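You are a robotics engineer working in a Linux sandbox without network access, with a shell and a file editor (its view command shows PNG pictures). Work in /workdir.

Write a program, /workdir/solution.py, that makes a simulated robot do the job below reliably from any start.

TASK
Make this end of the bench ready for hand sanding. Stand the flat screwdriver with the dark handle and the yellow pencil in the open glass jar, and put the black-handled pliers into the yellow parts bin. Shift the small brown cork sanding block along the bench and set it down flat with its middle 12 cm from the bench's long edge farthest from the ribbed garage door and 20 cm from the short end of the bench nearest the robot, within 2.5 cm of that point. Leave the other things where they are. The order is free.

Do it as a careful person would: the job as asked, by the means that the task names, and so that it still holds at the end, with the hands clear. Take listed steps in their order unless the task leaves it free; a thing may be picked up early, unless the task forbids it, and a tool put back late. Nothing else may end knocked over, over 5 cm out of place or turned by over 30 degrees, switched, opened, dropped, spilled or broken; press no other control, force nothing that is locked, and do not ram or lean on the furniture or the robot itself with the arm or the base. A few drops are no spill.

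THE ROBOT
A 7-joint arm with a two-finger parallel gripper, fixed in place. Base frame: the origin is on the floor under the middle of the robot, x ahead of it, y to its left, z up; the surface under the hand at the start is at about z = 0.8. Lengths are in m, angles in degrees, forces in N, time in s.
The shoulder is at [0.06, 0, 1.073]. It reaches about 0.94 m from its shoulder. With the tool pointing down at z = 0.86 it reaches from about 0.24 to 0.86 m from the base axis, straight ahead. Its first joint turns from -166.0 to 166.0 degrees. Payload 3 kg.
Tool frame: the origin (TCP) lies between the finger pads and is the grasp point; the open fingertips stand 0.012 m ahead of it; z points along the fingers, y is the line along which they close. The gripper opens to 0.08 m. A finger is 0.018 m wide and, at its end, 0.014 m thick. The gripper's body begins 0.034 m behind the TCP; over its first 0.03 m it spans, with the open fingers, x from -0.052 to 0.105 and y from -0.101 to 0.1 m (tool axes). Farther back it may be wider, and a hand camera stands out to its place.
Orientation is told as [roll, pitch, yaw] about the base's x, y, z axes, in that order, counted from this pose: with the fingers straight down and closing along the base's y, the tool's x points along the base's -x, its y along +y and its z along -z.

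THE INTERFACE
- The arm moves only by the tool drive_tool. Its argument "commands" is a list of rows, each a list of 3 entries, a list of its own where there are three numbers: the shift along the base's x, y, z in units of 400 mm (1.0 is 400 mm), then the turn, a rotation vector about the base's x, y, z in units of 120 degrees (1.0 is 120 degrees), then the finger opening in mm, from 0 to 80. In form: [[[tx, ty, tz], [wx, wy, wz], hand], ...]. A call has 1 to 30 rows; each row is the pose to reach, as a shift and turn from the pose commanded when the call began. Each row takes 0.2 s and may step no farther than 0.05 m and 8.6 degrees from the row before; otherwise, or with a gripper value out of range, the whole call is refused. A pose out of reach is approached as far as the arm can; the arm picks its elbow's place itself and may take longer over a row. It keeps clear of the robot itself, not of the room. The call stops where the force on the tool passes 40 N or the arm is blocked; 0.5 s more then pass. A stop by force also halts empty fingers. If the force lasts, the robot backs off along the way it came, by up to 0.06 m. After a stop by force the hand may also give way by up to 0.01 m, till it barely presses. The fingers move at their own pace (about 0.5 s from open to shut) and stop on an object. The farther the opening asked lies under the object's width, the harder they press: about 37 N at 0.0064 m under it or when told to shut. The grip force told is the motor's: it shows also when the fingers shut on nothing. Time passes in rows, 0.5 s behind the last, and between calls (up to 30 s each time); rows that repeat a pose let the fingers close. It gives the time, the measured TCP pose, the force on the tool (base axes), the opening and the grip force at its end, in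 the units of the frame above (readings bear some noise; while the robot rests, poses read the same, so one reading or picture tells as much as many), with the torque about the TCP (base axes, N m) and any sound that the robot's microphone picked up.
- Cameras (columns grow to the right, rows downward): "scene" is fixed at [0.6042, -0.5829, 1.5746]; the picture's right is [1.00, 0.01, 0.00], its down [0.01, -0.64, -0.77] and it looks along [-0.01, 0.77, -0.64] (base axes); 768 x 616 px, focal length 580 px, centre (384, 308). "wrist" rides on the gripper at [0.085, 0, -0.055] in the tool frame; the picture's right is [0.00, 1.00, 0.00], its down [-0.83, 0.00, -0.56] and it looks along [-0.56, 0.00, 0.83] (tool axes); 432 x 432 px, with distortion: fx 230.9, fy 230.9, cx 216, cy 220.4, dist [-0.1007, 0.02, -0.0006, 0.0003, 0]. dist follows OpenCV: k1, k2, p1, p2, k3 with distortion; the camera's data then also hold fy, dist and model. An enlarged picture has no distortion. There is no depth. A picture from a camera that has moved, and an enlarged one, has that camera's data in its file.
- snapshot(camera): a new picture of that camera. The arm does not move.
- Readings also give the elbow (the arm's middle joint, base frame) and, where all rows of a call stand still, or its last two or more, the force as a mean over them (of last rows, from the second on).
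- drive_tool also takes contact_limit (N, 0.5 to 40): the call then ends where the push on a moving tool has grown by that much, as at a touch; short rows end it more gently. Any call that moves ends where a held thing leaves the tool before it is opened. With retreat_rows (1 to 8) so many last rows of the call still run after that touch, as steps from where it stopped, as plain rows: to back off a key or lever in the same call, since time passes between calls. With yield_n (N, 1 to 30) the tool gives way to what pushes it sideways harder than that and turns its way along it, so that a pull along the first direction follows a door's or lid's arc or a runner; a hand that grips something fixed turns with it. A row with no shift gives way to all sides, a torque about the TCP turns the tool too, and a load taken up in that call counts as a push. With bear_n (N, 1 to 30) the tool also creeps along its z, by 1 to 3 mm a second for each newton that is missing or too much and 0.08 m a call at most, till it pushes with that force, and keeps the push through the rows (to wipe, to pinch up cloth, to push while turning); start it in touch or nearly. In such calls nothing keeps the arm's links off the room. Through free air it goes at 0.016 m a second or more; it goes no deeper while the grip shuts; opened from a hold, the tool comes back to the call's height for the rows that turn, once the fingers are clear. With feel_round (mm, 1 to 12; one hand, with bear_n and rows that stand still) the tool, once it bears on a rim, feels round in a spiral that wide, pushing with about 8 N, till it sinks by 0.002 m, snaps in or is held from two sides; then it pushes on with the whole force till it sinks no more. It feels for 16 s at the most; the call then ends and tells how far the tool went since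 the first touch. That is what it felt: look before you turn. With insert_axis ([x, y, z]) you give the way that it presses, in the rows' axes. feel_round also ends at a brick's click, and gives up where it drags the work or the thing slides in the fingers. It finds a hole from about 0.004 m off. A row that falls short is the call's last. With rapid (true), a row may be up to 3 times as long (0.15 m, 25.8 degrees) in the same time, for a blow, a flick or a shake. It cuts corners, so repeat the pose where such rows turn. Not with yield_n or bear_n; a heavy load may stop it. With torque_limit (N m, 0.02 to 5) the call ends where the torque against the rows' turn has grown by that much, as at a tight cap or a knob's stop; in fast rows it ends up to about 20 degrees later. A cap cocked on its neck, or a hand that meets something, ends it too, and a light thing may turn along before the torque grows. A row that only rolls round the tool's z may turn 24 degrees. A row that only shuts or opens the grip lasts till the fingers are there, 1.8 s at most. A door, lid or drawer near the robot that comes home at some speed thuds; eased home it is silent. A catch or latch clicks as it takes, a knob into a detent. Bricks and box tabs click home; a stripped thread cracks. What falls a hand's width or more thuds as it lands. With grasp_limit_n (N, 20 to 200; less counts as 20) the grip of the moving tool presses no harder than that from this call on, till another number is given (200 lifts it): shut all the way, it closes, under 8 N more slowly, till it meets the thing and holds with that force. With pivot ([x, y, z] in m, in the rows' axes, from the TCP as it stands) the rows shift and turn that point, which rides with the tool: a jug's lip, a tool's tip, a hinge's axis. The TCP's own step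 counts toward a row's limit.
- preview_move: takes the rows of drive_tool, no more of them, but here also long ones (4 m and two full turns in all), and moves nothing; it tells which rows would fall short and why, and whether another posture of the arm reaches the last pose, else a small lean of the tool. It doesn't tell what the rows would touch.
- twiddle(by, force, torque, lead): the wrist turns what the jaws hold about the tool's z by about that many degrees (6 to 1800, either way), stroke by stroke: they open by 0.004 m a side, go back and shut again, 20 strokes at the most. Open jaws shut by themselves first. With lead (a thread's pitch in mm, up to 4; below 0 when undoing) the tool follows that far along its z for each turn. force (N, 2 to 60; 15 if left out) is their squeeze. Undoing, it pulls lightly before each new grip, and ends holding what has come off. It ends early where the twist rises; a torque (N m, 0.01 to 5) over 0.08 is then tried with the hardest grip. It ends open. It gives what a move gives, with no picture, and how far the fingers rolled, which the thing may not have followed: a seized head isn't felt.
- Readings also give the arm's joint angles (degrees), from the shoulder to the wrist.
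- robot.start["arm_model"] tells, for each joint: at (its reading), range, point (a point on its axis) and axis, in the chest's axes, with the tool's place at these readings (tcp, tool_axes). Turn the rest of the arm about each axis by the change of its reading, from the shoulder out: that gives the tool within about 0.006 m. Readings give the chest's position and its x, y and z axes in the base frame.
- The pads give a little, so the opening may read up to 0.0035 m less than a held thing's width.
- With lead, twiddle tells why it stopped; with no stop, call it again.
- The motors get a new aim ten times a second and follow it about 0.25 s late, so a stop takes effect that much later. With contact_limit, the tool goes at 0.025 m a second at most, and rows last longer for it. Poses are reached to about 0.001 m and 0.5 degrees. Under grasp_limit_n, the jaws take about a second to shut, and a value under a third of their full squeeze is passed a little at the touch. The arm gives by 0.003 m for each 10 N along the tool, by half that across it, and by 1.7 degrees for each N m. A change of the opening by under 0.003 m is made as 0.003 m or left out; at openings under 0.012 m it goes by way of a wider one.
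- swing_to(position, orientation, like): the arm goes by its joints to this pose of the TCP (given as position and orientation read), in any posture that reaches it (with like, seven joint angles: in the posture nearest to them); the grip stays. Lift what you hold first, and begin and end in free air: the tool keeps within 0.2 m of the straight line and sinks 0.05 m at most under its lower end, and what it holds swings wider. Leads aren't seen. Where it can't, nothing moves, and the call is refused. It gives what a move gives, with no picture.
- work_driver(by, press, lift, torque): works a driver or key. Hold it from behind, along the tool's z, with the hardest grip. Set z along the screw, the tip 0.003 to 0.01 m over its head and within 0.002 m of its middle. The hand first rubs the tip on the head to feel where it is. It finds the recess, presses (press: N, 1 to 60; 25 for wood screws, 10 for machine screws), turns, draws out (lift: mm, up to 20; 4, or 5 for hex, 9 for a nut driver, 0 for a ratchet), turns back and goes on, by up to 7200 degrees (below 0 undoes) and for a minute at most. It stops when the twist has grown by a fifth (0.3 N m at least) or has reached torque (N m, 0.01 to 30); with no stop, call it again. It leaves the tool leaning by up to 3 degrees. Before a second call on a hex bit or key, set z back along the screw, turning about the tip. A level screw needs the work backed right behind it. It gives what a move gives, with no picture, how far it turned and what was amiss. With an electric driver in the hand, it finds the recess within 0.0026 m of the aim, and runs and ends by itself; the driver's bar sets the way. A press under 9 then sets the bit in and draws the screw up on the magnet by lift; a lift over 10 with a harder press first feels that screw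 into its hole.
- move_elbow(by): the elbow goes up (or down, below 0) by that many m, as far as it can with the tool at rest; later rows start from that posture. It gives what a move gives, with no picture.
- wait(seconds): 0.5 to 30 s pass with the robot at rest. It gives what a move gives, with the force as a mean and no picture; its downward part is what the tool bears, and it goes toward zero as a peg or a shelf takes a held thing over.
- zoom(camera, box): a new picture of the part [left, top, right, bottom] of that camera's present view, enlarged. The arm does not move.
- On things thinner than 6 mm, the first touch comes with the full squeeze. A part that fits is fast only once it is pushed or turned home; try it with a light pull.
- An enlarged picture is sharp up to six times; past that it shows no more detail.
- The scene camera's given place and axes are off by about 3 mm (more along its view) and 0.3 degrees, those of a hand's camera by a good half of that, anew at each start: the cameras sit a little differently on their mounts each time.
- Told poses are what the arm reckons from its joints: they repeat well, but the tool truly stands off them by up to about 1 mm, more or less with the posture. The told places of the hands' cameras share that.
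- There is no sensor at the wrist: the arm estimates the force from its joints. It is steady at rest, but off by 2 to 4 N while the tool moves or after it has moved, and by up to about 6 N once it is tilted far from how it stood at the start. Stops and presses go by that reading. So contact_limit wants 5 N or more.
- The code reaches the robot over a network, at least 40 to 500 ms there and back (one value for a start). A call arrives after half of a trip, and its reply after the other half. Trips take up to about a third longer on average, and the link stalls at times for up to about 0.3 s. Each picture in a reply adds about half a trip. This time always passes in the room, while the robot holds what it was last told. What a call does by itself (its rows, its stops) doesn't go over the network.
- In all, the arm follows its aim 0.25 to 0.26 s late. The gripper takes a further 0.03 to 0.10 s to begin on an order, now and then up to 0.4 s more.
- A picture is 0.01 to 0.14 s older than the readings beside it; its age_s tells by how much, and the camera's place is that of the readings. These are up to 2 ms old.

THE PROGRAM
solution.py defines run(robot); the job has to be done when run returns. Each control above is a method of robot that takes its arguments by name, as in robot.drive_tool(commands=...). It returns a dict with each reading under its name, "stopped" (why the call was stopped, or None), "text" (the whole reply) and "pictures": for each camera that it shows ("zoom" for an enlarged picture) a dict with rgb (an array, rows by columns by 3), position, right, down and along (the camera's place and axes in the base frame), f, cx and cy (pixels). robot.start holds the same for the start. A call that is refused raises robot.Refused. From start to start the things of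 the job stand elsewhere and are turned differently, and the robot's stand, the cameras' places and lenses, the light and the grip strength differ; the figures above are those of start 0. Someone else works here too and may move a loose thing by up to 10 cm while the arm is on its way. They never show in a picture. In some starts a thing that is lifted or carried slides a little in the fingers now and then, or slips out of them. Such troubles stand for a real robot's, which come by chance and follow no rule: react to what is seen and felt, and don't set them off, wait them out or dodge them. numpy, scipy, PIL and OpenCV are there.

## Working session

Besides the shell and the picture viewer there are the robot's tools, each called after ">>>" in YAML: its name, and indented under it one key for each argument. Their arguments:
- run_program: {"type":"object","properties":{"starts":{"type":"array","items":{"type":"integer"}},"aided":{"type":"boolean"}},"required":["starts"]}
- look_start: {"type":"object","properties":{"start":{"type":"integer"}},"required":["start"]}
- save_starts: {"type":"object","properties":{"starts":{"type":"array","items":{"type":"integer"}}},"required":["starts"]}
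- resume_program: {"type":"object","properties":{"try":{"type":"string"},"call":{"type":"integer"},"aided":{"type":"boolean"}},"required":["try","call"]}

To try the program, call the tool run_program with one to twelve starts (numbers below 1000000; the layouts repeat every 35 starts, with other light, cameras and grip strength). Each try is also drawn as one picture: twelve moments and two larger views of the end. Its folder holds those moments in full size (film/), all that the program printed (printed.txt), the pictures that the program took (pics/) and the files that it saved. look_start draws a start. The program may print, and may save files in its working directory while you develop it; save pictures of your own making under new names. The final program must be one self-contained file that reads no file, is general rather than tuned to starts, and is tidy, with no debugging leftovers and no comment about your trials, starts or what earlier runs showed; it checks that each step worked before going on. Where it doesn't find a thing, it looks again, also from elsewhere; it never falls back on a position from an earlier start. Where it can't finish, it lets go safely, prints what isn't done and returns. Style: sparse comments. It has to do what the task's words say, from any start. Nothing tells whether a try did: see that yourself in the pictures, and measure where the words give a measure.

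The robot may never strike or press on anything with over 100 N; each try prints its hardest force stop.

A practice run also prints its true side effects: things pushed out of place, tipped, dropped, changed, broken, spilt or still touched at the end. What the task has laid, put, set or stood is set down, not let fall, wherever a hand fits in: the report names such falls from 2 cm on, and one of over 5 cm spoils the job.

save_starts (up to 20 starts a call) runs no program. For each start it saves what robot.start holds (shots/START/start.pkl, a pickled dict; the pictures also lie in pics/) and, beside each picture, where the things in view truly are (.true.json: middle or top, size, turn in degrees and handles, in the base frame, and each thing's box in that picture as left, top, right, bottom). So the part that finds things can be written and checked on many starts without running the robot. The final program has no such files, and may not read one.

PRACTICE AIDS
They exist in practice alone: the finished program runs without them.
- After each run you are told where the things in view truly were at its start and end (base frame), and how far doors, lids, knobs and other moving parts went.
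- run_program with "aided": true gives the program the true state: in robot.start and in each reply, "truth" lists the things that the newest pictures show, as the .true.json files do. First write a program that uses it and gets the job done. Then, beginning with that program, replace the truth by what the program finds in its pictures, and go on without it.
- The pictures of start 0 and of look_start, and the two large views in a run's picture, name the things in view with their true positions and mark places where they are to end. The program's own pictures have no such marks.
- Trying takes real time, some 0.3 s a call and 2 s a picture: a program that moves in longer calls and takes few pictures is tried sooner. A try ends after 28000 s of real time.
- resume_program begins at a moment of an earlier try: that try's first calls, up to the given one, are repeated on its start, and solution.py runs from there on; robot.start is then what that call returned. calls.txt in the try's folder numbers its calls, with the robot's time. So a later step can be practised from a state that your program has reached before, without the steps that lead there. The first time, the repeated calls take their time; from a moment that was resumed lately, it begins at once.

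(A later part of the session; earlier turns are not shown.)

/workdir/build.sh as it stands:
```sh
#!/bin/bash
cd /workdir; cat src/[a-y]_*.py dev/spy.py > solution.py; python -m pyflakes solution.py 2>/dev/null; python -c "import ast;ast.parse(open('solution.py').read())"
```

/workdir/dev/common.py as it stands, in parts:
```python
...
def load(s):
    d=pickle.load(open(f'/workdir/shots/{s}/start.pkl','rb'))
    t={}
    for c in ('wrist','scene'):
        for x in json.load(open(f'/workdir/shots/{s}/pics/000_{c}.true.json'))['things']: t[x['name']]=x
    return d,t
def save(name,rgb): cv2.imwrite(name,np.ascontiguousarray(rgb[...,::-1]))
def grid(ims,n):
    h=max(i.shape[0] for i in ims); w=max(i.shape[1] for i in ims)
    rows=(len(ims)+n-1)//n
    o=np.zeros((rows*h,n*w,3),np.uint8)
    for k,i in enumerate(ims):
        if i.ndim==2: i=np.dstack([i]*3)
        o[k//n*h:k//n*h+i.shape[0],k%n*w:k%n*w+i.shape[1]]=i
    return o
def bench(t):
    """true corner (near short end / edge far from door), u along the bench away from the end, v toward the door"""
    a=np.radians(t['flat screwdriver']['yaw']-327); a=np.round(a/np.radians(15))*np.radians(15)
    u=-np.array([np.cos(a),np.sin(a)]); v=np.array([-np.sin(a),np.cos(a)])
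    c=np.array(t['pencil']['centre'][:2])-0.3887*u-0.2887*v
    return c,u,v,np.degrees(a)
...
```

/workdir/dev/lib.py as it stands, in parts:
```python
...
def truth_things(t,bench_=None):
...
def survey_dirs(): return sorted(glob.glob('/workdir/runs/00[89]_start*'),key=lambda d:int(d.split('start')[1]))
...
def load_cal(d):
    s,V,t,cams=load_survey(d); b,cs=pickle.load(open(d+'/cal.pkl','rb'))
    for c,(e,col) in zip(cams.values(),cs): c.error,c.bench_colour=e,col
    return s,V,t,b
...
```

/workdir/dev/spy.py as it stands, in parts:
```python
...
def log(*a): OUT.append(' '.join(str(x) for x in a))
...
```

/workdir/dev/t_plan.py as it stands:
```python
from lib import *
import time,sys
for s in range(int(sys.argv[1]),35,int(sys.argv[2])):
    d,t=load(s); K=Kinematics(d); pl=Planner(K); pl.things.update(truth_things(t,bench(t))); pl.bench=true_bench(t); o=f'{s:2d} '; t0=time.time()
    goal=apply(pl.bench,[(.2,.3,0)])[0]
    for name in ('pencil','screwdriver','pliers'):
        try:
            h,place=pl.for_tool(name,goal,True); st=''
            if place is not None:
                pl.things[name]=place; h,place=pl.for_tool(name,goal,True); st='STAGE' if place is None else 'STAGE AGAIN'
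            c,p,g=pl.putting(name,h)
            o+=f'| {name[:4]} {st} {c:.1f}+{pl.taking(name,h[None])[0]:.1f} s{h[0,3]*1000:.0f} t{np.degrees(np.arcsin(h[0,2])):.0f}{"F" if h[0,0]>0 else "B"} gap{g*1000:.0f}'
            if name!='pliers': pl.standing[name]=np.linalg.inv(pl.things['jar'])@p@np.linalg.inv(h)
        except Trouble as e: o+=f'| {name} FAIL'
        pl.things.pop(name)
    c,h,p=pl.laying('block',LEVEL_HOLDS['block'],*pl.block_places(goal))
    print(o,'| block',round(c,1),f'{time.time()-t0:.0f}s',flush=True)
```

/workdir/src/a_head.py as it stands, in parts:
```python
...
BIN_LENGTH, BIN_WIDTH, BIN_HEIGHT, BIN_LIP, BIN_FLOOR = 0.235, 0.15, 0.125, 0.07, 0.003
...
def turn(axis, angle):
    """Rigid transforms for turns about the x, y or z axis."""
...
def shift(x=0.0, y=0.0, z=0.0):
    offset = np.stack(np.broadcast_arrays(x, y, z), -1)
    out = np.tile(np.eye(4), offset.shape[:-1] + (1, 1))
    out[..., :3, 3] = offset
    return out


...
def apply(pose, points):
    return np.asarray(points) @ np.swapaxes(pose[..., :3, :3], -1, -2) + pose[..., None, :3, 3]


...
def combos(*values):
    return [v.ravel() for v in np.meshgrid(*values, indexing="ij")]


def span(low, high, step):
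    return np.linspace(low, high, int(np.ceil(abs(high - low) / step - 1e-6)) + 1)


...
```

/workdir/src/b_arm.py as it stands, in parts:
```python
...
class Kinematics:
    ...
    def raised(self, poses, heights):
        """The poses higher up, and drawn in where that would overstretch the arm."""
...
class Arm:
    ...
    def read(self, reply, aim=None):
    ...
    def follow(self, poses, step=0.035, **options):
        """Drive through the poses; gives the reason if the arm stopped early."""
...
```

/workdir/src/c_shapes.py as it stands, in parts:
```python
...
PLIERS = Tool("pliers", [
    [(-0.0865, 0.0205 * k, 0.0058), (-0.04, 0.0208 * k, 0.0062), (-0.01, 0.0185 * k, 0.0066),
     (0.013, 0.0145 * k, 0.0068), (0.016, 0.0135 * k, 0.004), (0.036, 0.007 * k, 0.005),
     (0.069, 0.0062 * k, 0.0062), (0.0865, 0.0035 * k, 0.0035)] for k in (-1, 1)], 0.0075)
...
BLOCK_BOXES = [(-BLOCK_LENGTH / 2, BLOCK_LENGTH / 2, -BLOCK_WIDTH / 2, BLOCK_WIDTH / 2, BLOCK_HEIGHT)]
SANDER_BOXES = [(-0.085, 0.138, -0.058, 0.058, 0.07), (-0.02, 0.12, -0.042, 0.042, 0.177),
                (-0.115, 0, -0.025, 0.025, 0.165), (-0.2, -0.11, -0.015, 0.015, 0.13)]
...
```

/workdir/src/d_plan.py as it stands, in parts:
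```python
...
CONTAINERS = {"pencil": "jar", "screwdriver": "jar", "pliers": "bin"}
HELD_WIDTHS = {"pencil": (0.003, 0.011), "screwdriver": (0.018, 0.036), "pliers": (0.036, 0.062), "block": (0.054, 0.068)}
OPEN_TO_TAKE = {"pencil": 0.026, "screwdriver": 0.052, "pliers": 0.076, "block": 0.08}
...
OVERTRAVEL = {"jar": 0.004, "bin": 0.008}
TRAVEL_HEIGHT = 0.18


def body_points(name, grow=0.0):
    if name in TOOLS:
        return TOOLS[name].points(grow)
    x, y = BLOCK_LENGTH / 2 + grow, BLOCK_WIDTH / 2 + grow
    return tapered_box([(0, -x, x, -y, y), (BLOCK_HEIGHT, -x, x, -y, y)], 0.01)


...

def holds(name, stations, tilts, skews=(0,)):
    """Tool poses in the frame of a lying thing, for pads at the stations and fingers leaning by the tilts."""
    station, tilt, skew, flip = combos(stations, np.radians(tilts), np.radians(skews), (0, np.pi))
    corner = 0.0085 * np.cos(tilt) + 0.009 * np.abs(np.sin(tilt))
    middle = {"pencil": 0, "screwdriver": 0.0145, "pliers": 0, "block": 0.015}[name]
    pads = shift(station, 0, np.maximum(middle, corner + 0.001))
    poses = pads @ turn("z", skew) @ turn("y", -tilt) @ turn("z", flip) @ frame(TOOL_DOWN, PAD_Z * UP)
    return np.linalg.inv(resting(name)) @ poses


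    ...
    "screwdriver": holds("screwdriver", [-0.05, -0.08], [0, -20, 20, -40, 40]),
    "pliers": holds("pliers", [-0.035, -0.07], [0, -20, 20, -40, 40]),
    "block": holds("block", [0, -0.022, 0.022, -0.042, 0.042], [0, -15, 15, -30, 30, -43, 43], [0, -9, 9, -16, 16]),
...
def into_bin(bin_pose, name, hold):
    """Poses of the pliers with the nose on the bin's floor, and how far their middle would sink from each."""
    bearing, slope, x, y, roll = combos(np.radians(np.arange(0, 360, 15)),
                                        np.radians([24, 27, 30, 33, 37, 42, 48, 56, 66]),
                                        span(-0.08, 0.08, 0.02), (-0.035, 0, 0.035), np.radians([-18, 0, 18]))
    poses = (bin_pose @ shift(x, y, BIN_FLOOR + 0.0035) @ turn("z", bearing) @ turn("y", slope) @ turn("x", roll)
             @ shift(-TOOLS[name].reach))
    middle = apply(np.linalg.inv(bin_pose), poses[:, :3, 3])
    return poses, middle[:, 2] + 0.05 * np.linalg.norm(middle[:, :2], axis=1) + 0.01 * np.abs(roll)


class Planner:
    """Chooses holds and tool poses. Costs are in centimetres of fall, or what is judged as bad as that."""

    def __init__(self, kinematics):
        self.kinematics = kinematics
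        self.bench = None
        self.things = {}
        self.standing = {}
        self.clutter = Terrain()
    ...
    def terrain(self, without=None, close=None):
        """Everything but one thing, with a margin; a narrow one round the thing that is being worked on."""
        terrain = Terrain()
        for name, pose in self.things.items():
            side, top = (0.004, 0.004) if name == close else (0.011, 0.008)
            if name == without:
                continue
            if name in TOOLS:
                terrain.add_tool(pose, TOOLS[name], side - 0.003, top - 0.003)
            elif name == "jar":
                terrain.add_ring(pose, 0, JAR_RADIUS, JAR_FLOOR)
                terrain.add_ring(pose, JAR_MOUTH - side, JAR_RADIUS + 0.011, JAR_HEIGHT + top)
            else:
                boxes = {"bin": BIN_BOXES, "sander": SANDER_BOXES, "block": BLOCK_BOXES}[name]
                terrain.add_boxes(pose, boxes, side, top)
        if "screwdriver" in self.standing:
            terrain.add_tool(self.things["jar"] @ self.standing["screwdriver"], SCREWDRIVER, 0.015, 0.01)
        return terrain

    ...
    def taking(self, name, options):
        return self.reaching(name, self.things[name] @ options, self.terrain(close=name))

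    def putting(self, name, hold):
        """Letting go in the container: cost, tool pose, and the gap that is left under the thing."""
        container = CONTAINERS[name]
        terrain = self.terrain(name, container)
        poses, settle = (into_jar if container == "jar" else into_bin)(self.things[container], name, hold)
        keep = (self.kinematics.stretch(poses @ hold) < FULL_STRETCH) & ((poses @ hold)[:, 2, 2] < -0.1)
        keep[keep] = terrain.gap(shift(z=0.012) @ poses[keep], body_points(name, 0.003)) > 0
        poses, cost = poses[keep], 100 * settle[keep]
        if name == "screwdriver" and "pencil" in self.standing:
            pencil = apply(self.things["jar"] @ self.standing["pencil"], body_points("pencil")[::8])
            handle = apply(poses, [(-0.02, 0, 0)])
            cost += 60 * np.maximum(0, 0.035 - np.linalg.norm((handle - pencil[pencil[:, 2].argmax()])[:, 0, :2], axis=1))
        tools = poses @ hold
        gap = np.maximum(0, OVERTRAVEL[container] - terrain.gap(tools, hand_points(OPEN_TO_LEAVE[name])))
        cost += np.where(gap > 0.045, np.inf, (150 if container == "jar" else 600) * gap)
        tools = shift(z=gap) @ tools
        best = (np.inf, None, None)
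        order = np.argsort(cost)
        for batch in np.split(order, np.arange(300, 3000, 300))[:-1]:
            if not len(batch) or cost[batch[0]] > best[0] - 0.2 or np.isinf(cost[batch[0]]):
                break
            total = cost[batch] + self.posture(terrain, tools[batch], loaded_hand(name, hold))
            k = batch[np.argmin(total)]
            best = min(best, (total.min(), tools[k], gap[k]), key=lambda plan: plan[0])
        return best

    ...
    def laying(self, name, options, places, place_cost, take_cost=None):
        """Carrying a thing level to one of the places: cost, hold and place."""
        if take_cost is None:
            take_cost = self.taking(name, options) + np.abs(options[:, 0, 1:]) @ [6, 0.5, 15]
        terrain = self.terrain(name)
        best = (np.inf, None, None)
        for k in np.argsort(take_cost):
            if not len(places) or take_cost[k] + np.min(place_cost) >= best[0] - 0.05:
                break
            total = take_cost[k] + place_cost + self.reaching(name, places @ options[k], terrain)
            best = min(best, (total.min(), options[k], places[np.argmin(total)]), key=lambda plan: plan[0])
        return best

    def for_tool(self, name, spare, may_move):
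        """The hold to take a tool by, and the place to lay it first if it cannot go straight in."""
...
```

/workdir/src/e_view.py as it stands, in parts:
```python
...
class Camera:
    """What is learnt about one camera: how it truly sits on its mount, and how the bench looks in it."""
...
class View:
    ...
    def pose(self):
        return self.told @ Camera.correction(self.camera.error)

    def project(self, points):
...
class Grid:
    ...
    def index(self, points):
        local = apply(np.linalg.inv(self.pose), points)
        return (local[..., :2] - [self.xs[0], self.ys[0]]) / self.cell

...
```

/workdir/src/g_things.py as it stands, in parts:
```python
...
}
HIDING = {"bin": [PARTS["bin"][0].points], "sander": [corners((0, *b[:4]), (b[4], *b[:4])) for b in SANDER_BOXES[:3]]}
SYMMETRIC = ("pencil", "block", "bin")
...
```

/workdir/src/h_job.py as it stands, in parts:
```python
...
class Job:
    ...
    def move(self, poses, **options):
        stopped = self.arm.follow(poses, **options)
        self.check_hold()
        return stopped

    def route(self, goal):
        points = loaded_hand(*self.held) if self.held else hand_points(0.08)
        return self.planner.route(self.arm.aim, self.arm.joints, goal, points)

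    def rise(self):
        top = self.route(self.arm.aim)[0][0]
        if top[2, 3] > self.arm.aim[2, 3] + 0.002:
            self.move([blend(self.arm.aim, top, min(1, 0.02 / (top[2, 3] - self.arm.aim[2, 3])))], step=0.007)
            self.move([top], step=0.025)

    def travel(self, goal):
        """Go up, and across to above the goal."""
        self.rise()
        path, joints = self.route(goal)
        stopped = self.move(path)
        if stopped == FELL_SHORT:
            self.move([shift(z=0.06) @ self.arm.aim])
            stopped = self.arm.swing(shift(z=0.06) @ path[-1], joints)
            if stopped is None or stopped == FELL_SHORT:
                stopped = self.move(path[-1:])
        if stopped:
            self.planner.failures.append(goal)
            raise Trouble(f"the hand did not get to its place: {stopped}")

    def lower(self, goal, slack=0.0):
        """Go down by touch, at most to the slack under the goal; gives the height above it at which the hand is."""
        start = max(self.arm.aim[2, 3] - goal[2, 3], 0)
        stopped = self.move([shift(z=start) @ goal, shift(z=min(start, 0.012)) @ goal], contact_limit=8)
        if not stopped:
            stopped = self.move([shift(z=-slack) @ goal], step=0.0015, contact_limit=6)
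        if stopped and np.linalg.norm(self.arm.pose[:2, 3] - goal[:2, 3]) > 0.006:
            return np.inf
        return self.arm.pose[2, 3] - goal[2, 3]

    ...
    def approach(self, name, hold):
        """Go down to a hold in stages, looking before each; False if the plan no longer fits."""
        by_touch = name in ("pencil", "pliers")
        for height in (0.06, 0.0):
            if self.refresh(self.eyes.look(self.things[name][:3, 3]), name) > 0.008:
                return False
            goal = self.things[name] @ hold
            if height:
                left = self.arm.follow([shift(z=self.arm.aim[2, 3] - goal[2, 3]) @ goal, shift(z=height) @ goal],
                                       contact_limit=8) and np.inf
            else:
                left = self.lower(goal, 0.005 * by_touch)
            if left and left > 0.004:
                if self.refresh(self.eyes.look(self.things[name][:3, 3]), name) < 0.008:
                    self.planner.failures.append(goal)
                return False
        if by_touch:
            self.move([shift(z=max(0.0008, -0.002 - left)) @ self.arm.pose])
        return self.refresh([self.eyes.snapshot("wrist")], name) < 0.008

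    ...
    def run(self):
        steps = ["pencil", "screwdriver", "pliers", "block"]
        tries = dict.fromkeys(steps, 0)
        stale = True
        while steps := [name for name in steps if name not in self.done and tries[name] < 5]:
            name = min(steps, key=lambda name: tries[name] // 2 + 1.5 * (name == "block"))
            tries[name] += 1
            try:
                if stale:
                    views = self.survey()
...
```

View /workdir/v_s.png

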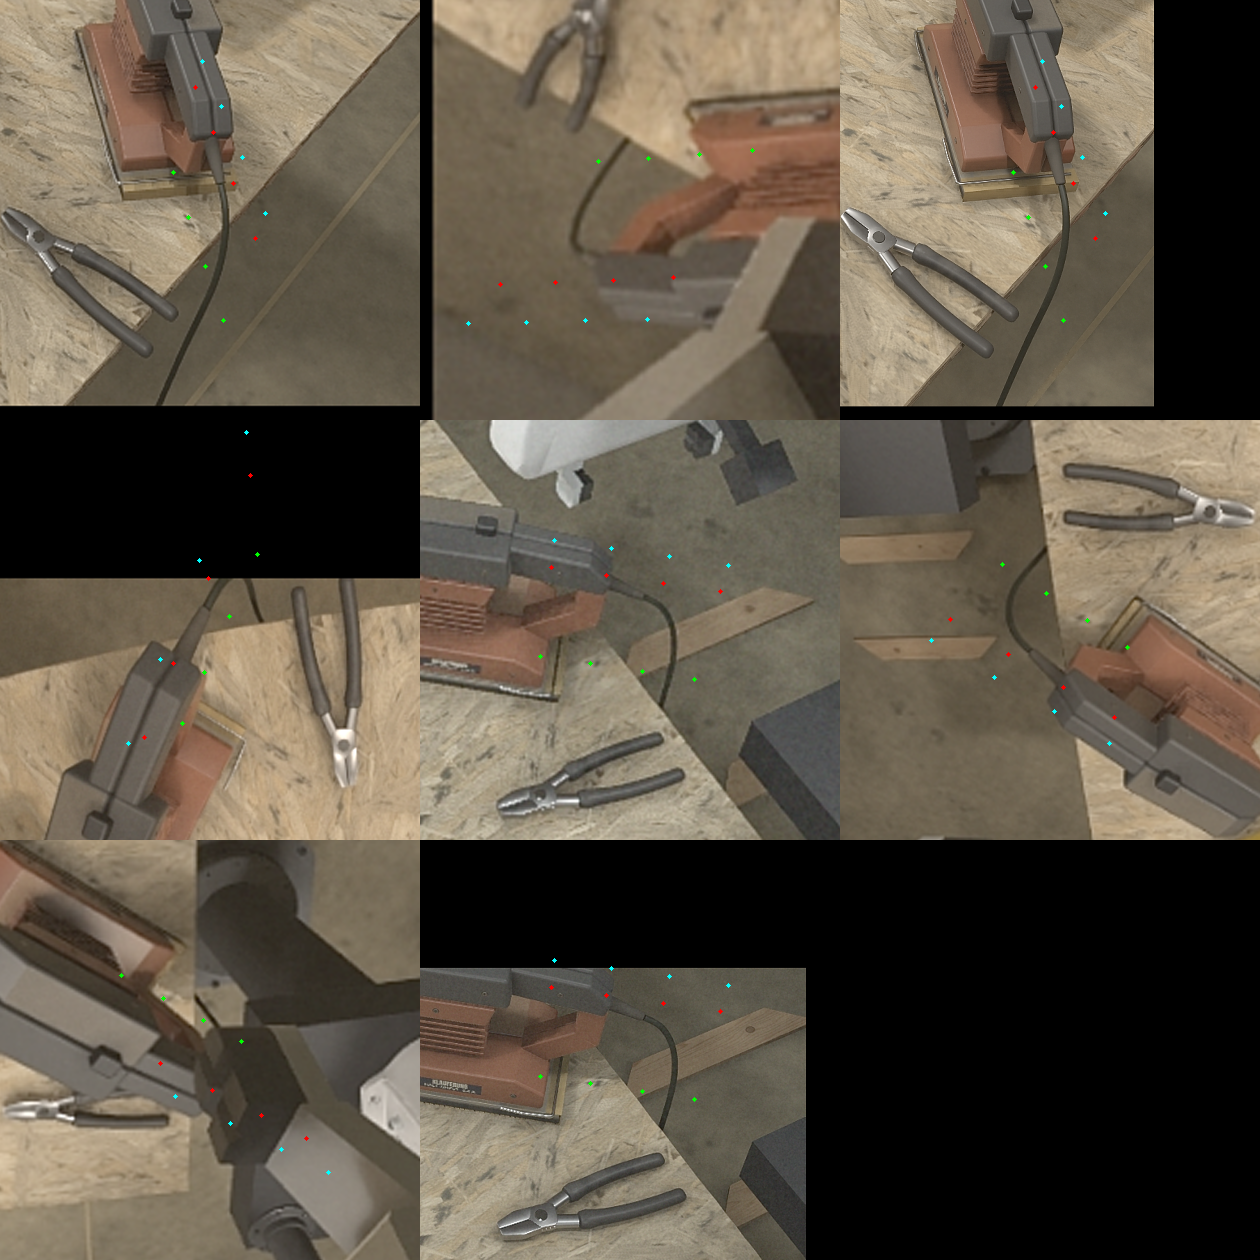

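```bash
cd /workdir && python - <<'E'
p='src/d_plan.py'; s=open(p).read()
s=s.replace('"pliers": holds("pliers", [-0.035, -0.07], [0, -20, 20, -40, 40]),','"pliers": holds("pliers", [-0.035, -0.07, 0.052], [0, -20, 20, -40, 40], [0, -12, 12]),')
s=s.replace('"pliers": (0.036, 0.062)','"pliers": (0.015, 0.062)')
old=s[s.index('    bearing, slope, x, y, roll = combos('):s.index('class Planner')]
new='''    bearing, slope, x, y, roll = combos(np.radians(np.arange(0, 360, 15)),
                                        np.radians([27, 30, 33, 37, 42, 48, 55, 62, 70]),
                                        span(-0.09, 0.09, 0.0225), span(-0.05, 0.05, 0.025),
                                        np.radians([-34, -17, 0, 17, 34]))
    noses = shift(x, y, BIN_FLOOR + 0.0035) @ turn("z", bearing)
    poses = noses @ turn("y", slope) @ turn("x", roll) @ shift(-PLIERS.reach)
    handles = np.abs(apply(noses, [(-0.16, 0, 0)])[:, 0, :2]) + 0.02
    leaning = np.clip((handles - [BIN_LENGTH / 2, BIN_WIDTH / 2]).max(1), 0, 0.06)
    return bin_pose @ poses, poses[:, 2, 3] + 0.05 * np.hypot(*poses[:, :2, 3].T) + 0.01 * np.abs(roll) + 0.25 * leaning


'''
s=s.replace(old,new)
s=s.replace('body_points(name, 0.003)) > 0\n        poses, cost','body_points(name, 0.003)[::3]) > 0\n        poses, cost')
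open(p,'w').write(s)
p='dev/t_plan.py'; s=open(p).read()
s=s.replace("('pencil','screwdriver','pliers')","sys.argv[3].split(',')")
s=s.replace('''gap{g*1000:.0f}\'''','''gap{g*1000:.0f}'+(f' sl{-np.degrees(np.arcsin((p@np.linalg.inv(h))[2,0])):.0f}' if name=='pliers' else '')''')
open(p,'w').write(s)
E
cd dev; grep -A12 '"sheet sander"' ../shots/0/pics/000_scene.true.json | tr -d '\n ' | cut -c1-400; echo
(python t_plan.py 0 2 pencil,pliers,screwdriver > /tmp/p0.txt & python t_plan.py 1 2 pencil,pliers,screwdriver > /tmp/p1.txt; wait); sort -n /tmp/p0.txt /tmp/p1.txt | cut -d'|' -f1,3-
```

```text
 0 | plie STAGE 7.6+0.0 s-69 t15B gap0 sl48| scre  1.4+0.1 s-76 t18F gap0 | block 0.1 9s
 1 | plie STAGE 8.8+0.0 s-69 t15B gap0 sl55| scre  1.5+0.0 s-75 t3F gap0 | block 0.2 9s
 2 | plie STAGE 7.3+0.0 s-69 t15F gap0 sl42| scre  1.0+0.0 s-77 t33F gap0 | block 0.2 11s
 3 | plie  8.7+0.0 s-68 t0F gap0 sl55| scre  1.1+0.2 s-77 t33F gap0 | block 0.3 8s
 4 | plie  6.0+0.0 s-70 t30F gap0 sl37| scre  1.4+0.0 s-77 t33F gap0 | block 1.8 8s
 5 | plie  6.5+0.8 s-69 t15F gap0 sl42| scre  1.1+0.0 s-77 t33F gap0 | block 0.1 7s
 6 | plie STAGE 7.1+0.0 s-70 t42F gap0 sl37| scre  3.0+0.0 s-75 t3F gap0 | block 0.0 8s
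 7 | plie STAGE 6.2+0.1 s-70 t42F gap0 sl37| scre  1.0+0.0 s-77 t33F gap0 | block 0.3 8s
 8 | plie  5.9+0.0 s-70 t30F gap0 sl37| scre  1.3+0.0 s-76 t18B gap0 | block 0.1 7s
 9 | plie  9.6+0.3 s-69 t15F gap0 sl70| scre  1.3+0.0 s-76 t18F gap0 | block 0.1 7s
10 | plie  8.3+0.2 s-69 t15B gap0 sl55| scre  1.1+0.2 s-77 t33F gap0 | block 0.2 7s
11 | plie  5.9+0.0 s-70 t30B gap0 sl37| scre  1.2+0.1 s-76 t18F gap0 | block 0.1 8s
12 | plie  6.9+0.1 s-69 t15F gap0 sl42| scre  1.5+0.0 s-76 t18F gap0 | block 0.1 5s
13 | plie  6.9+0.2 s-69 t15B gap0 sl42| scre  1.1+0.1 s-77 t33F gap0 | block 0.0 8s
14 | plie  8.2+0.0 s-68 t0F gap0 sl55| scre  1.3+0.0 s-76 t18F gap0 | block 0.1 9s
15 | plie STAGE 7.1+0.0 s-69 t15F gap0 sl42| scre  1.3+0.0 s-76 t18F gap0 | block 0.2 9s
16 | pliers FAIL| scre  1.6+0.1 s-75 t3F gap0 | block 0.3 8s
17 | plie STAGE 6.5+0.2 s-69 t15F gap0 sl42| scre  1.3+0.0 s-77 t33F gap0 | block 0.1 12s
18 | plie  7.6+0.0 s-69 t15F gap0 sl48| scre  1.3+0.1 s-76 t18F gap0 | block 0.3 7s
19 | plie  6.3+0.0 s-70 t30F gap0 sl37| scre  1.4+0.0 s-77 t33F gap0 | block 0.2 6s
20 | plie  6.6+0.0 s-69 t15B gap0 sl42| scre  1.3+0.0 s-76 t18F gap0 | block 0.1 7s
21 | plie  7.8+0.3 s-70 t30F gap0 sl48| scre  1.4+0.0 s-76 t18F gap0 | block 0.3 6s
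22 | plie  5.9+0.0 s-70 t42F gap0 sl37| scre  1.7+0.0 s-75 t3F gap0 | block 0.1 8s
23 | plie  6.2+0.0 s-70 t30B gap0 sl37| scre  1.1+0.1 s-77 t33F gap0 | block 0.1 8s
24 | plie  6.9+0.4 s-69 t15B gap0 sl42| scre  1.3+0.1 s-76 t18F gap0 | block 0.1 5s
25 | plie STAGE 8.2+0.1 s-69 t15B gap0 sl55| scre  1.4+0.0 s-77 t33F gap0 | block 0.1 8s
26 | plie STAGE 7.9+0.3 s-70 t30F gap0 sl48| scre  1.3+0.0 s-77 t33B gap0 | block 0.2 9s
27 | plie STAGE 8.1+0.0 s-69 t15B gap0 sl55| scre  1.5+0.0 s-76 t18B gap0 | block 0.0 8s
28 | plie  8.3+0.0 s-70 t30F gap0 sl55| scre  1.3+0.0 s-77 t33F gap0 | block 0.2 5s
29 | plie STAGE 6.0+0.1 s-70 t30F gap0 sl37| scre  1.5+0.0 s-76 t18F gap0 | block 0.1 13s
30 | plie  5.9+0.2 s-70 t30F gap0 sl37| scre  1.0+0.0 s-77 t33B gap0 | block 0.0 9s
31 | plie  6.1+0.0 s-70 t30B gap0 sl37| scre  1.5+0.0 s-76 t18F gap0 | block 2.1 9s
32 | plie STAGE 7.4+0.1 s-69 t15B gap0 sl42| scre  1.3+0.0 s-76 t18F gap0 | block 0.3 8s
33 | plie  5.9+0.0 s-70 t42F gap0 sl37| scre  2.0+0.0 s-76 t18B gap0 | block 0.4 5s
34 | plie  7.3+0.2 s-69 t15B gap0 sl42| scre  1.1+0.0 s-77 t33F gap0 | block 0.9 9s
```

```bash
cd /workdir/dev && cat > t_s.py <<'E'
from lib import *
print({k:v for k,v in load(0)[1]['sheet sander'].items()}); print(load(0)[1].get('rear paper clamp'),load(0)[1].get('front paper clamp'))
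ims=[]
def crop(v,S,c,rad,boxes):
    p=v.project(c[None])[0]
    if not np.isfinite(p).all() or (p<30).any() or (p>v.size-30).any(): return
    h=rad*v.focal/np.linalg.norm(c-v.pose[:3,3]); k=210/h; M=np.array([[k,0,210-k*p[0]],[0,k,210-k*p[1]]])
    im=cv2.warpAffine((255*np.clip(v.rgb/200,0,1)**.7).astype(np.uint8),M,(420,420),flags=cv2.INTER_CUBIC)
    for b in boxes:
        q=(v.project(apply(S,[(b[0],b[2],b[4]),(b[1],b[2],b[4]),(b[1],b[3],b[4]),(b[0],b[3],b[4])]))-p)*k+210
        if np.isfinite(q).all(): cv2.polylines(im,[q.astype(np.int32)],True,(0,255,255),1)
    ims.append(im)
d,t=load(16); th=truth_things(t,bench(t)); crop(View(d['pictures']['scene'],Camera(1)),th['sander'],th['pliers'][:3,3],.22,[])
for d in survey_dirs():
    s,V,t,b=load_cal(d); th=truth_things(t,bench(t)); S=th['sander']; c=apply(S,[(0,0,.06)])[0]
    for v in V:
        e=apply(np.linalg.inv(S),v.pose[None,:3,3])[0]
        if abs(e[1])>.75*e[2] and abs(e[0])<.5*abs(e[1]) and v.focal/np.linalg.norm(e)>650 and len(ims)<9: crop(v,S,c,.17,SANDER_BOXES)
save('../v_s.png',grid(ims[:9],3))
E
python t_s.py
```

```text
Traceback (most recent call last):
  File "/workdir/dev/t_s.py", line 2, in <module>
    print({k:v for k,v in load(0)[1]['sheet sander'].items()}); print(load(0)[1].get('rear paper clamp'),load(0)[1].get('front paper clamp'))
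                          ~~~~~~~~~~^^^^^^^^^^^^^^^^
KeyError: 'sheet sander'
```

View /workdir/v_s.png

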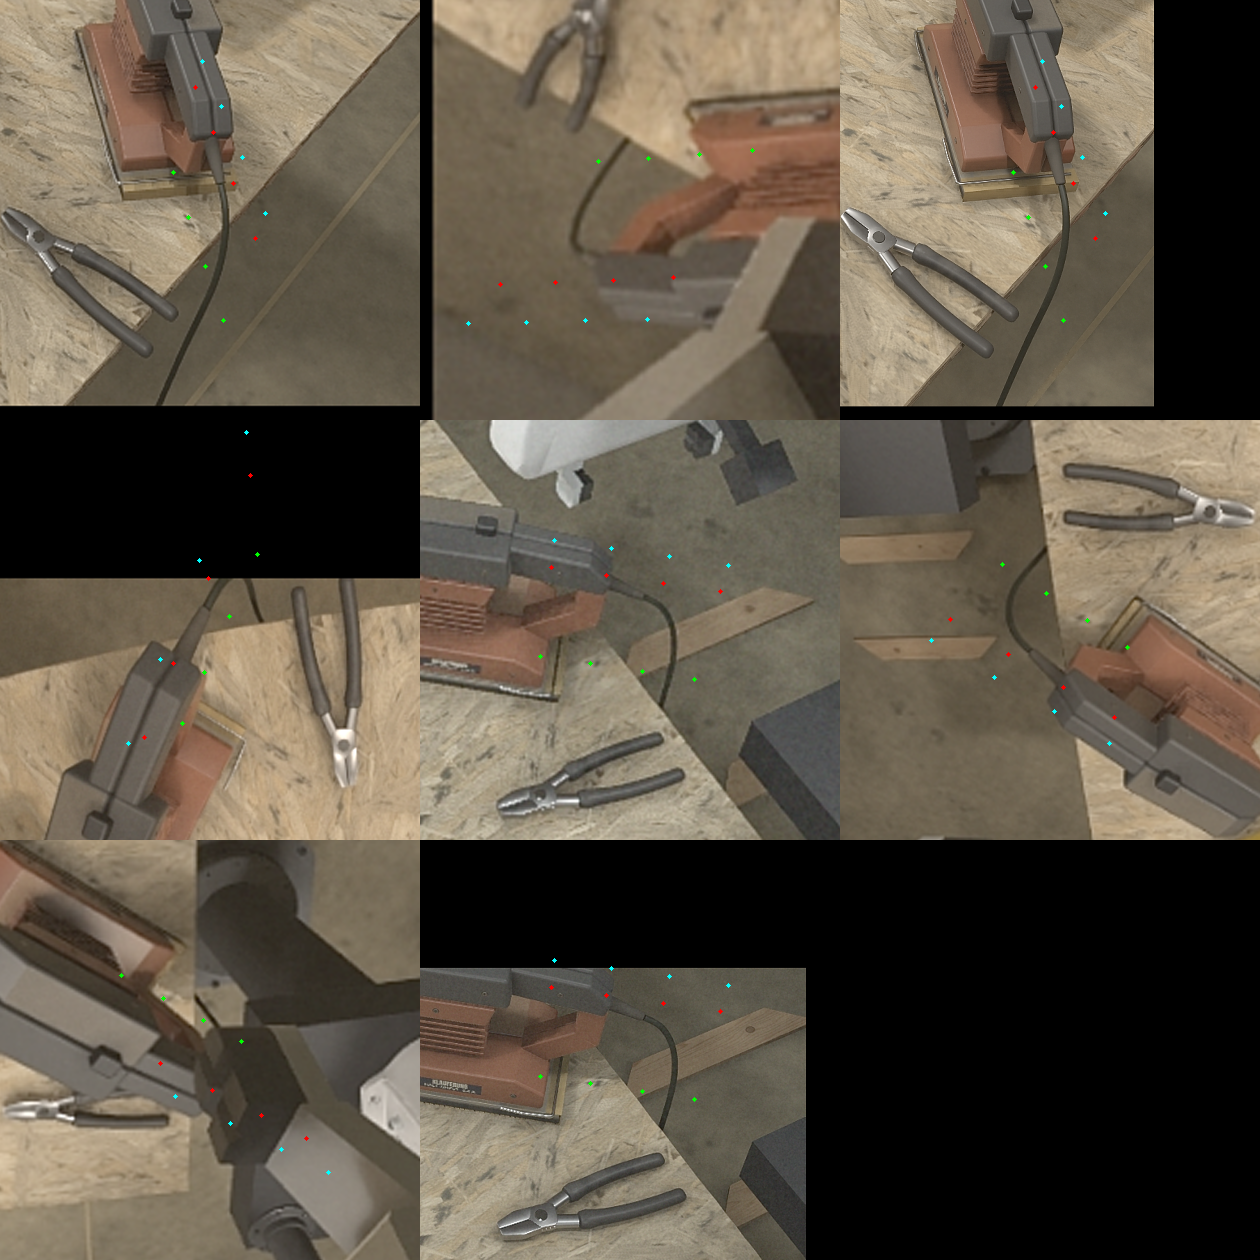

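```bash
cd /workdir/dev && sed -i '2s/.*/print(load(30)[1].get("sheet sander"),load(30)[1].get("rear paper clamp"))/' t_s.py && python t_s.py
```

```text
{'name': 'sheet sander', 'centre': [0.33, 0.074, 0.883], 'size': [0.275, 0.112, 0.166], 'yaw': -38.0, 'tilt': 0, 'foot_top_z': [0.8, 0.966], 'box': [375, 257, 521, 355]} {'name': 'rear paper clamp', 'centre': [0.297, 0.13, 0.819], 'handles': [[0.349, 0.141, 0.823]], 'moves': 'turns', 'axis': [-0.62, -0.79, 0.0], 'pivot': [0.276, 0.117, 0.818], 'now': -0.0, 'shut_open': [0.0, 70.0], 'box': [460, 318, 486, 348]}
```

View /workdir/v_s.png

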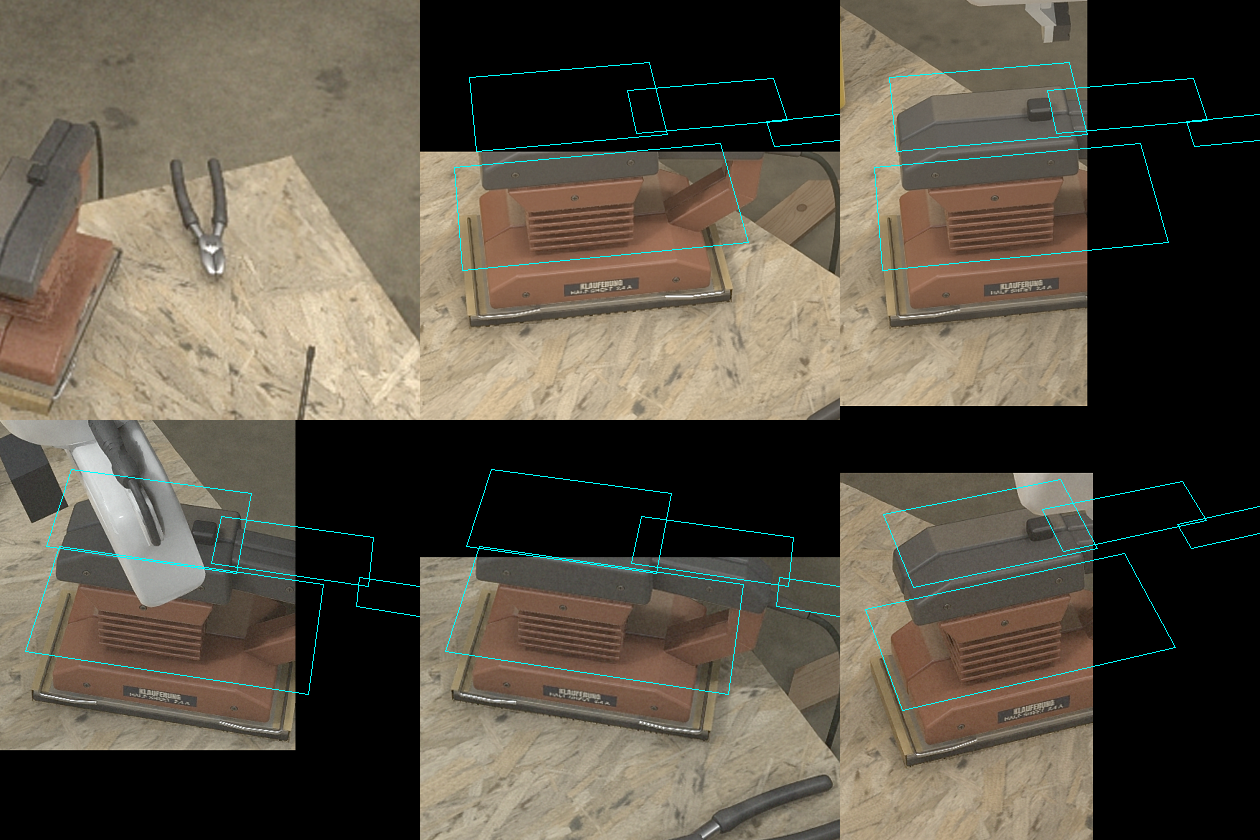

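```bash
cd /workdir && python - <<'E'
p='src/c_shapes.py'; s=open(p).read()
old=s[s.index('SANDER_BOXES = ['):s.index('BIN_BOXES')]
s=s.replace(old,'''SANDER_BOXES = [(-0.065, 0.122, -0.055, 0.055, 0.05), (-0.02, 0.12, -0.04, 0.04, 0.177), (-0.115, 0, -0.022, 0.022, 0.165),
                (-0.085, 0.138, -0.058, 0.058, 0.026), (-0.18, -0.11, -0.012, 0.012, 0.13)]
''')
open(p,'w').write(s)
p='src/g_things.py'; s=open(p).read()
s=s.replace('SANDER_BOXES[:3]','SANDER_BOXES[:4]')
open(p,'w').write(s)
p='src/d_plan.py'; s=open(p).read()
s=s.replace('''def holds(name, stations, tilts, skews=(0,)):
    """Tool poses in the frame of a lying thing, for pads at the stations and fingers leaning by the tilts."""
    station, tilt, skew, flip = combos(stations, np.radians(tilts), np.radians(skews), (0, np.pi))''','''def holds(name, stations, tilts, skews=(0,), offsets=(0,)):
    """Tool poses in the frame of a lying thing, for pads at the stations and fingers leaning by the tilts."""
    station, tilt, skew, offset, flip = combos(stations, np.radians(tilts), np.radians(skews), offsets, (0, np.pi))''')
s=s.replace('pads = shift(station, 0, np','pads = shift(station, offset, np')
s=s.replace('"pliers": holds("pliers", [-0.035, -0.07, 0.052], [0, -20, 20, -40, 40], [0, -12, 12]),',
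'''"pliers": np.vstack([holds("pliers", [-0.035, -0.07], [0, -20, 20, -40, 40], [0, -10, 10]),
                         holds("pliers", [0.052], [0, -20, 20, -40, 40], [0, -15, 15], [0, -0.017, 0.017])]),''')
s=s.replace('''np.abs(options[:, 0, 1:]) @ [6, 0.5, 15]''','''(np.abs(options[:, :2, 1:]) * AWKWARD).sum((1, 2))''')
s=s.replace('''TRAVEL_HEIGHT = 0.18
''','''TRAVEL_HEIGHT = 0.18
''')
s=s.replace('''            take_cost = self.taking(name, options) + (np.abs(options[:, :2, 1:]) * AWKWARD).sum((1, 2))''',
'''            skew, tilt, station, offset = np.abs(options[:, (0, 0, 0, 1), (1, 2, 3, 3)]).T
            take_cost = self.taking(name, options) + 6 * skew + 0.5 * tilt + 15 * station + 80 * offset''')
open(p,'w').write(s)
p='dev/t_plan.py'; s=open(p).read()
s=s.replace("range(int(sys.argv[1]),35,int(sys.argv[2]))","eval(sys.argv[1])").replace("sys.argv[3]","sys.argv[2]")
s=s.replace("pl.things[name]=place; h,place=pl.for_tool(name,goal,True); st='STAGE' if place is None else 'STAGE AGAIN'","h0=h; pl.things[name]=place; h,place=pl.for_tool(name,goal,True); st=f'STAGE({h0[0,3]*1000:.0f},{h0[1,3]*1000:.0f},t{np.degrees(np.arcsin(h0[0,2])):.0f},k{np.degrees(np.arcsin(h0[0,1])):.0f})' if place is None else 'STAGE AGAIN'")
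open(p,'w').write(s)
E
cd dev; (python t_plan.py 0,6,2,7 pencil,pliers,screwdriver > /tmp/p0.txt & python t_plan.py 16,26,15,17 pencil,pliers,screwdriver > /tmp/p1.txt; wait); sort -n /tmp/p0.txt /tmp/p1.txt | cut -d'|' -f1,2,3
```

```text
 0 | penc STAGE(0,0,t0,k-0) 1.4+0.0 s-61 t45F gap4| plie STAGE(53,0,t-20,k0) 7.6+0.0 s-69 t15B gap0 sl48
 2 | penc STAGE(0,0,t0,k-0) 1.4+0.1 s-61 t45F gap4| plie STAGE(51,0,t20,k-0) 7.3+0.0 s-69 t15F gap0 sl42
 6 | penc STAGE(0,0,t0,k0) 4.0+0.0 s-61 t32B gap16| plie STAGE(53,0,t-20,k0) 7.1+0.0 s-70 t42F gap0 sl37
 7 | penc  4.0+0.0 s-60 t20F gap21| plie STAGE(-36,0,t20,k-0) 6.2+0.1 s-70 t42F gap0 sl37
15 | penc  4.1+0.0 s-60 t20F gap21| plie STAGE(51,0,t20,k-0) 7.1+0.0 s-69 t15F gap0 sl42
16 | penc STAGE(-1,0,t20,k-0) 1.4+0.2 s-61 t45F gap4| plie STAGE(-71,0,t20,k10) 8.1+0.0 s-69 t15B gap0 sl55
17 | penc STAGE(0,0,t0,k-0) 1.4+0.0 s-61 t45F gap4| plie STAGE(52,0,t0,k-0) 6.2+0.0 s-70 t30B gap0 sl37
26 | penc STAGE(0,0,t0,k-0) 1.5+0.0 s-61 t45F gap4| plie STAGE(52,0,t0,k0) 7.9+0.3 s-70 t30F gap0 sl48
```

```bash
cd /workdir && python - <<'E'
p='src/h_job.py'; s=open(p).read()
old=s[s.index('    def rise(self):'):s.index('    def travel(self')]
s=s.replace(old,'''    def column(self, pose, start, end):
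        return self.arm.kinematics.raised(pose, span(start, end, 0.02))

    def rise(self):
        foot = self.arm.aim
        height = self.route(foot)[0][0, 2, 3] - foot[2, 3]
        if height > 0.002:
            way = self.column(foot, 0, height)
            self.move(way[1:2], step=0.007)
            self.move(way[2:])

''')
old=s[s.index('        start = max(self.arm.aim[2, 3] - goal[2, 3], 0)'):s.index('        if not stopped:\n            stopped = self.move([shift(z=-slack)')]
s=s.replace(old,'''        start = max(self.arm.aim[2, 3] - goal[2, 3], 0)
        stopped = self.move(self.column(goal, start, min(start, 0.012)), contact_limit=8)
''')
s=s.replace('''                left = self.arm.follow([shift(z=self.arm.aim[2, 3] - goal[2, 3]) @ goal, shift(z=height) @ goal],
                                       contact_limit=8) and np.inf
''','''                left = self.move(self.column(goal, self.arm.aim[2, 3] - goal[2, 3], height), contact_limit=8) and np.inf
''')
s=s.replace('steps = ["pencil", "screwdriver", "pliers", "block"]','steps = ["pencil", "pliers", "screwdriver", "block"]')
open(p,'w').write(s)
E
./build.sh
cat > dev/sum.py <<'E'
import sys,glob,re
for pat in sys.argv[1:]:
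  for d in sorted(glob.glob(f'/workdir/runs/{pat}*'),key=lambda d:int(d.split('start')[1])):
    try: L=open(d+'/log.txt').read().split('\n')
    except Exception: print(d,'no log'); continue
    o=[]; step=''; n=0
    for l in L:
        m=re.match(r'(\d+) ',l)
        if m: n=m[1]
        if l.startswith('=='):
            w=l.split(); step=w[1]; o.append({'take':'T','put_in':'P','lay':'L','confirm':'C','survey':'SURVEY','put_aside':'ASIDE'}.get(w[1],w[1])+(':'+w[2][:3] if w[1]=='take' else ''))
        elif l.startswith('PRINT') or 'Error' in l: o.append(f'\n    !!{n} '+l[:150]+'\n   ')
        elif 'put ' in l[:8]: o.append('(g%s l%s)'%tuple(f'{float(x)*1000:.0f}' if 'inf' not in x else x for x in l.split()[3::2]))
        elif 'MOVED' in l:
            a,b=[eval(x) for x in re.findall(r'\[.*?\]',l)]; dist=sum((x-y)**2 for x,y in zip(a[:2],b[:2]))**.5
            name=l.split('MOVED ')[1].split(' [')[0]
            if dist>.03 or (name not in('pencil','pliers','flat screwdriver') ) or step=='take': o.append(f'<{n} {name[:12]} {dist*1000:.0f}>')
            elif name=='pliers' and step=='put_in': o.append(f'[drop {1000*(a[2]-b[2]):.0f} t{l.split()[-1]}]')
        elif 'hold' in l[:9]:
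            a,b=l.split('->'); a=a[a.index('['):]
            if a.strip()!=b.strip(): o.append(f'{{{n} {a}->{b}}}'.replace('.','').replace('  ',' '))
        elif 'in jar' in l or 'dark share' in l: o.append(l.split()[-1].strip('[]'))
        elif m and ('left the' in l or 'thud' in l or 'blocked' in l or 'passed' in l): o.append(f'\n    ##{n} '+l[l.index(' op '):][:170]+'\n   ')
    print(d.split('/')[-1],' '.join(o),L[-1].split(']')[-1])
E
```

```text
(no output)
```

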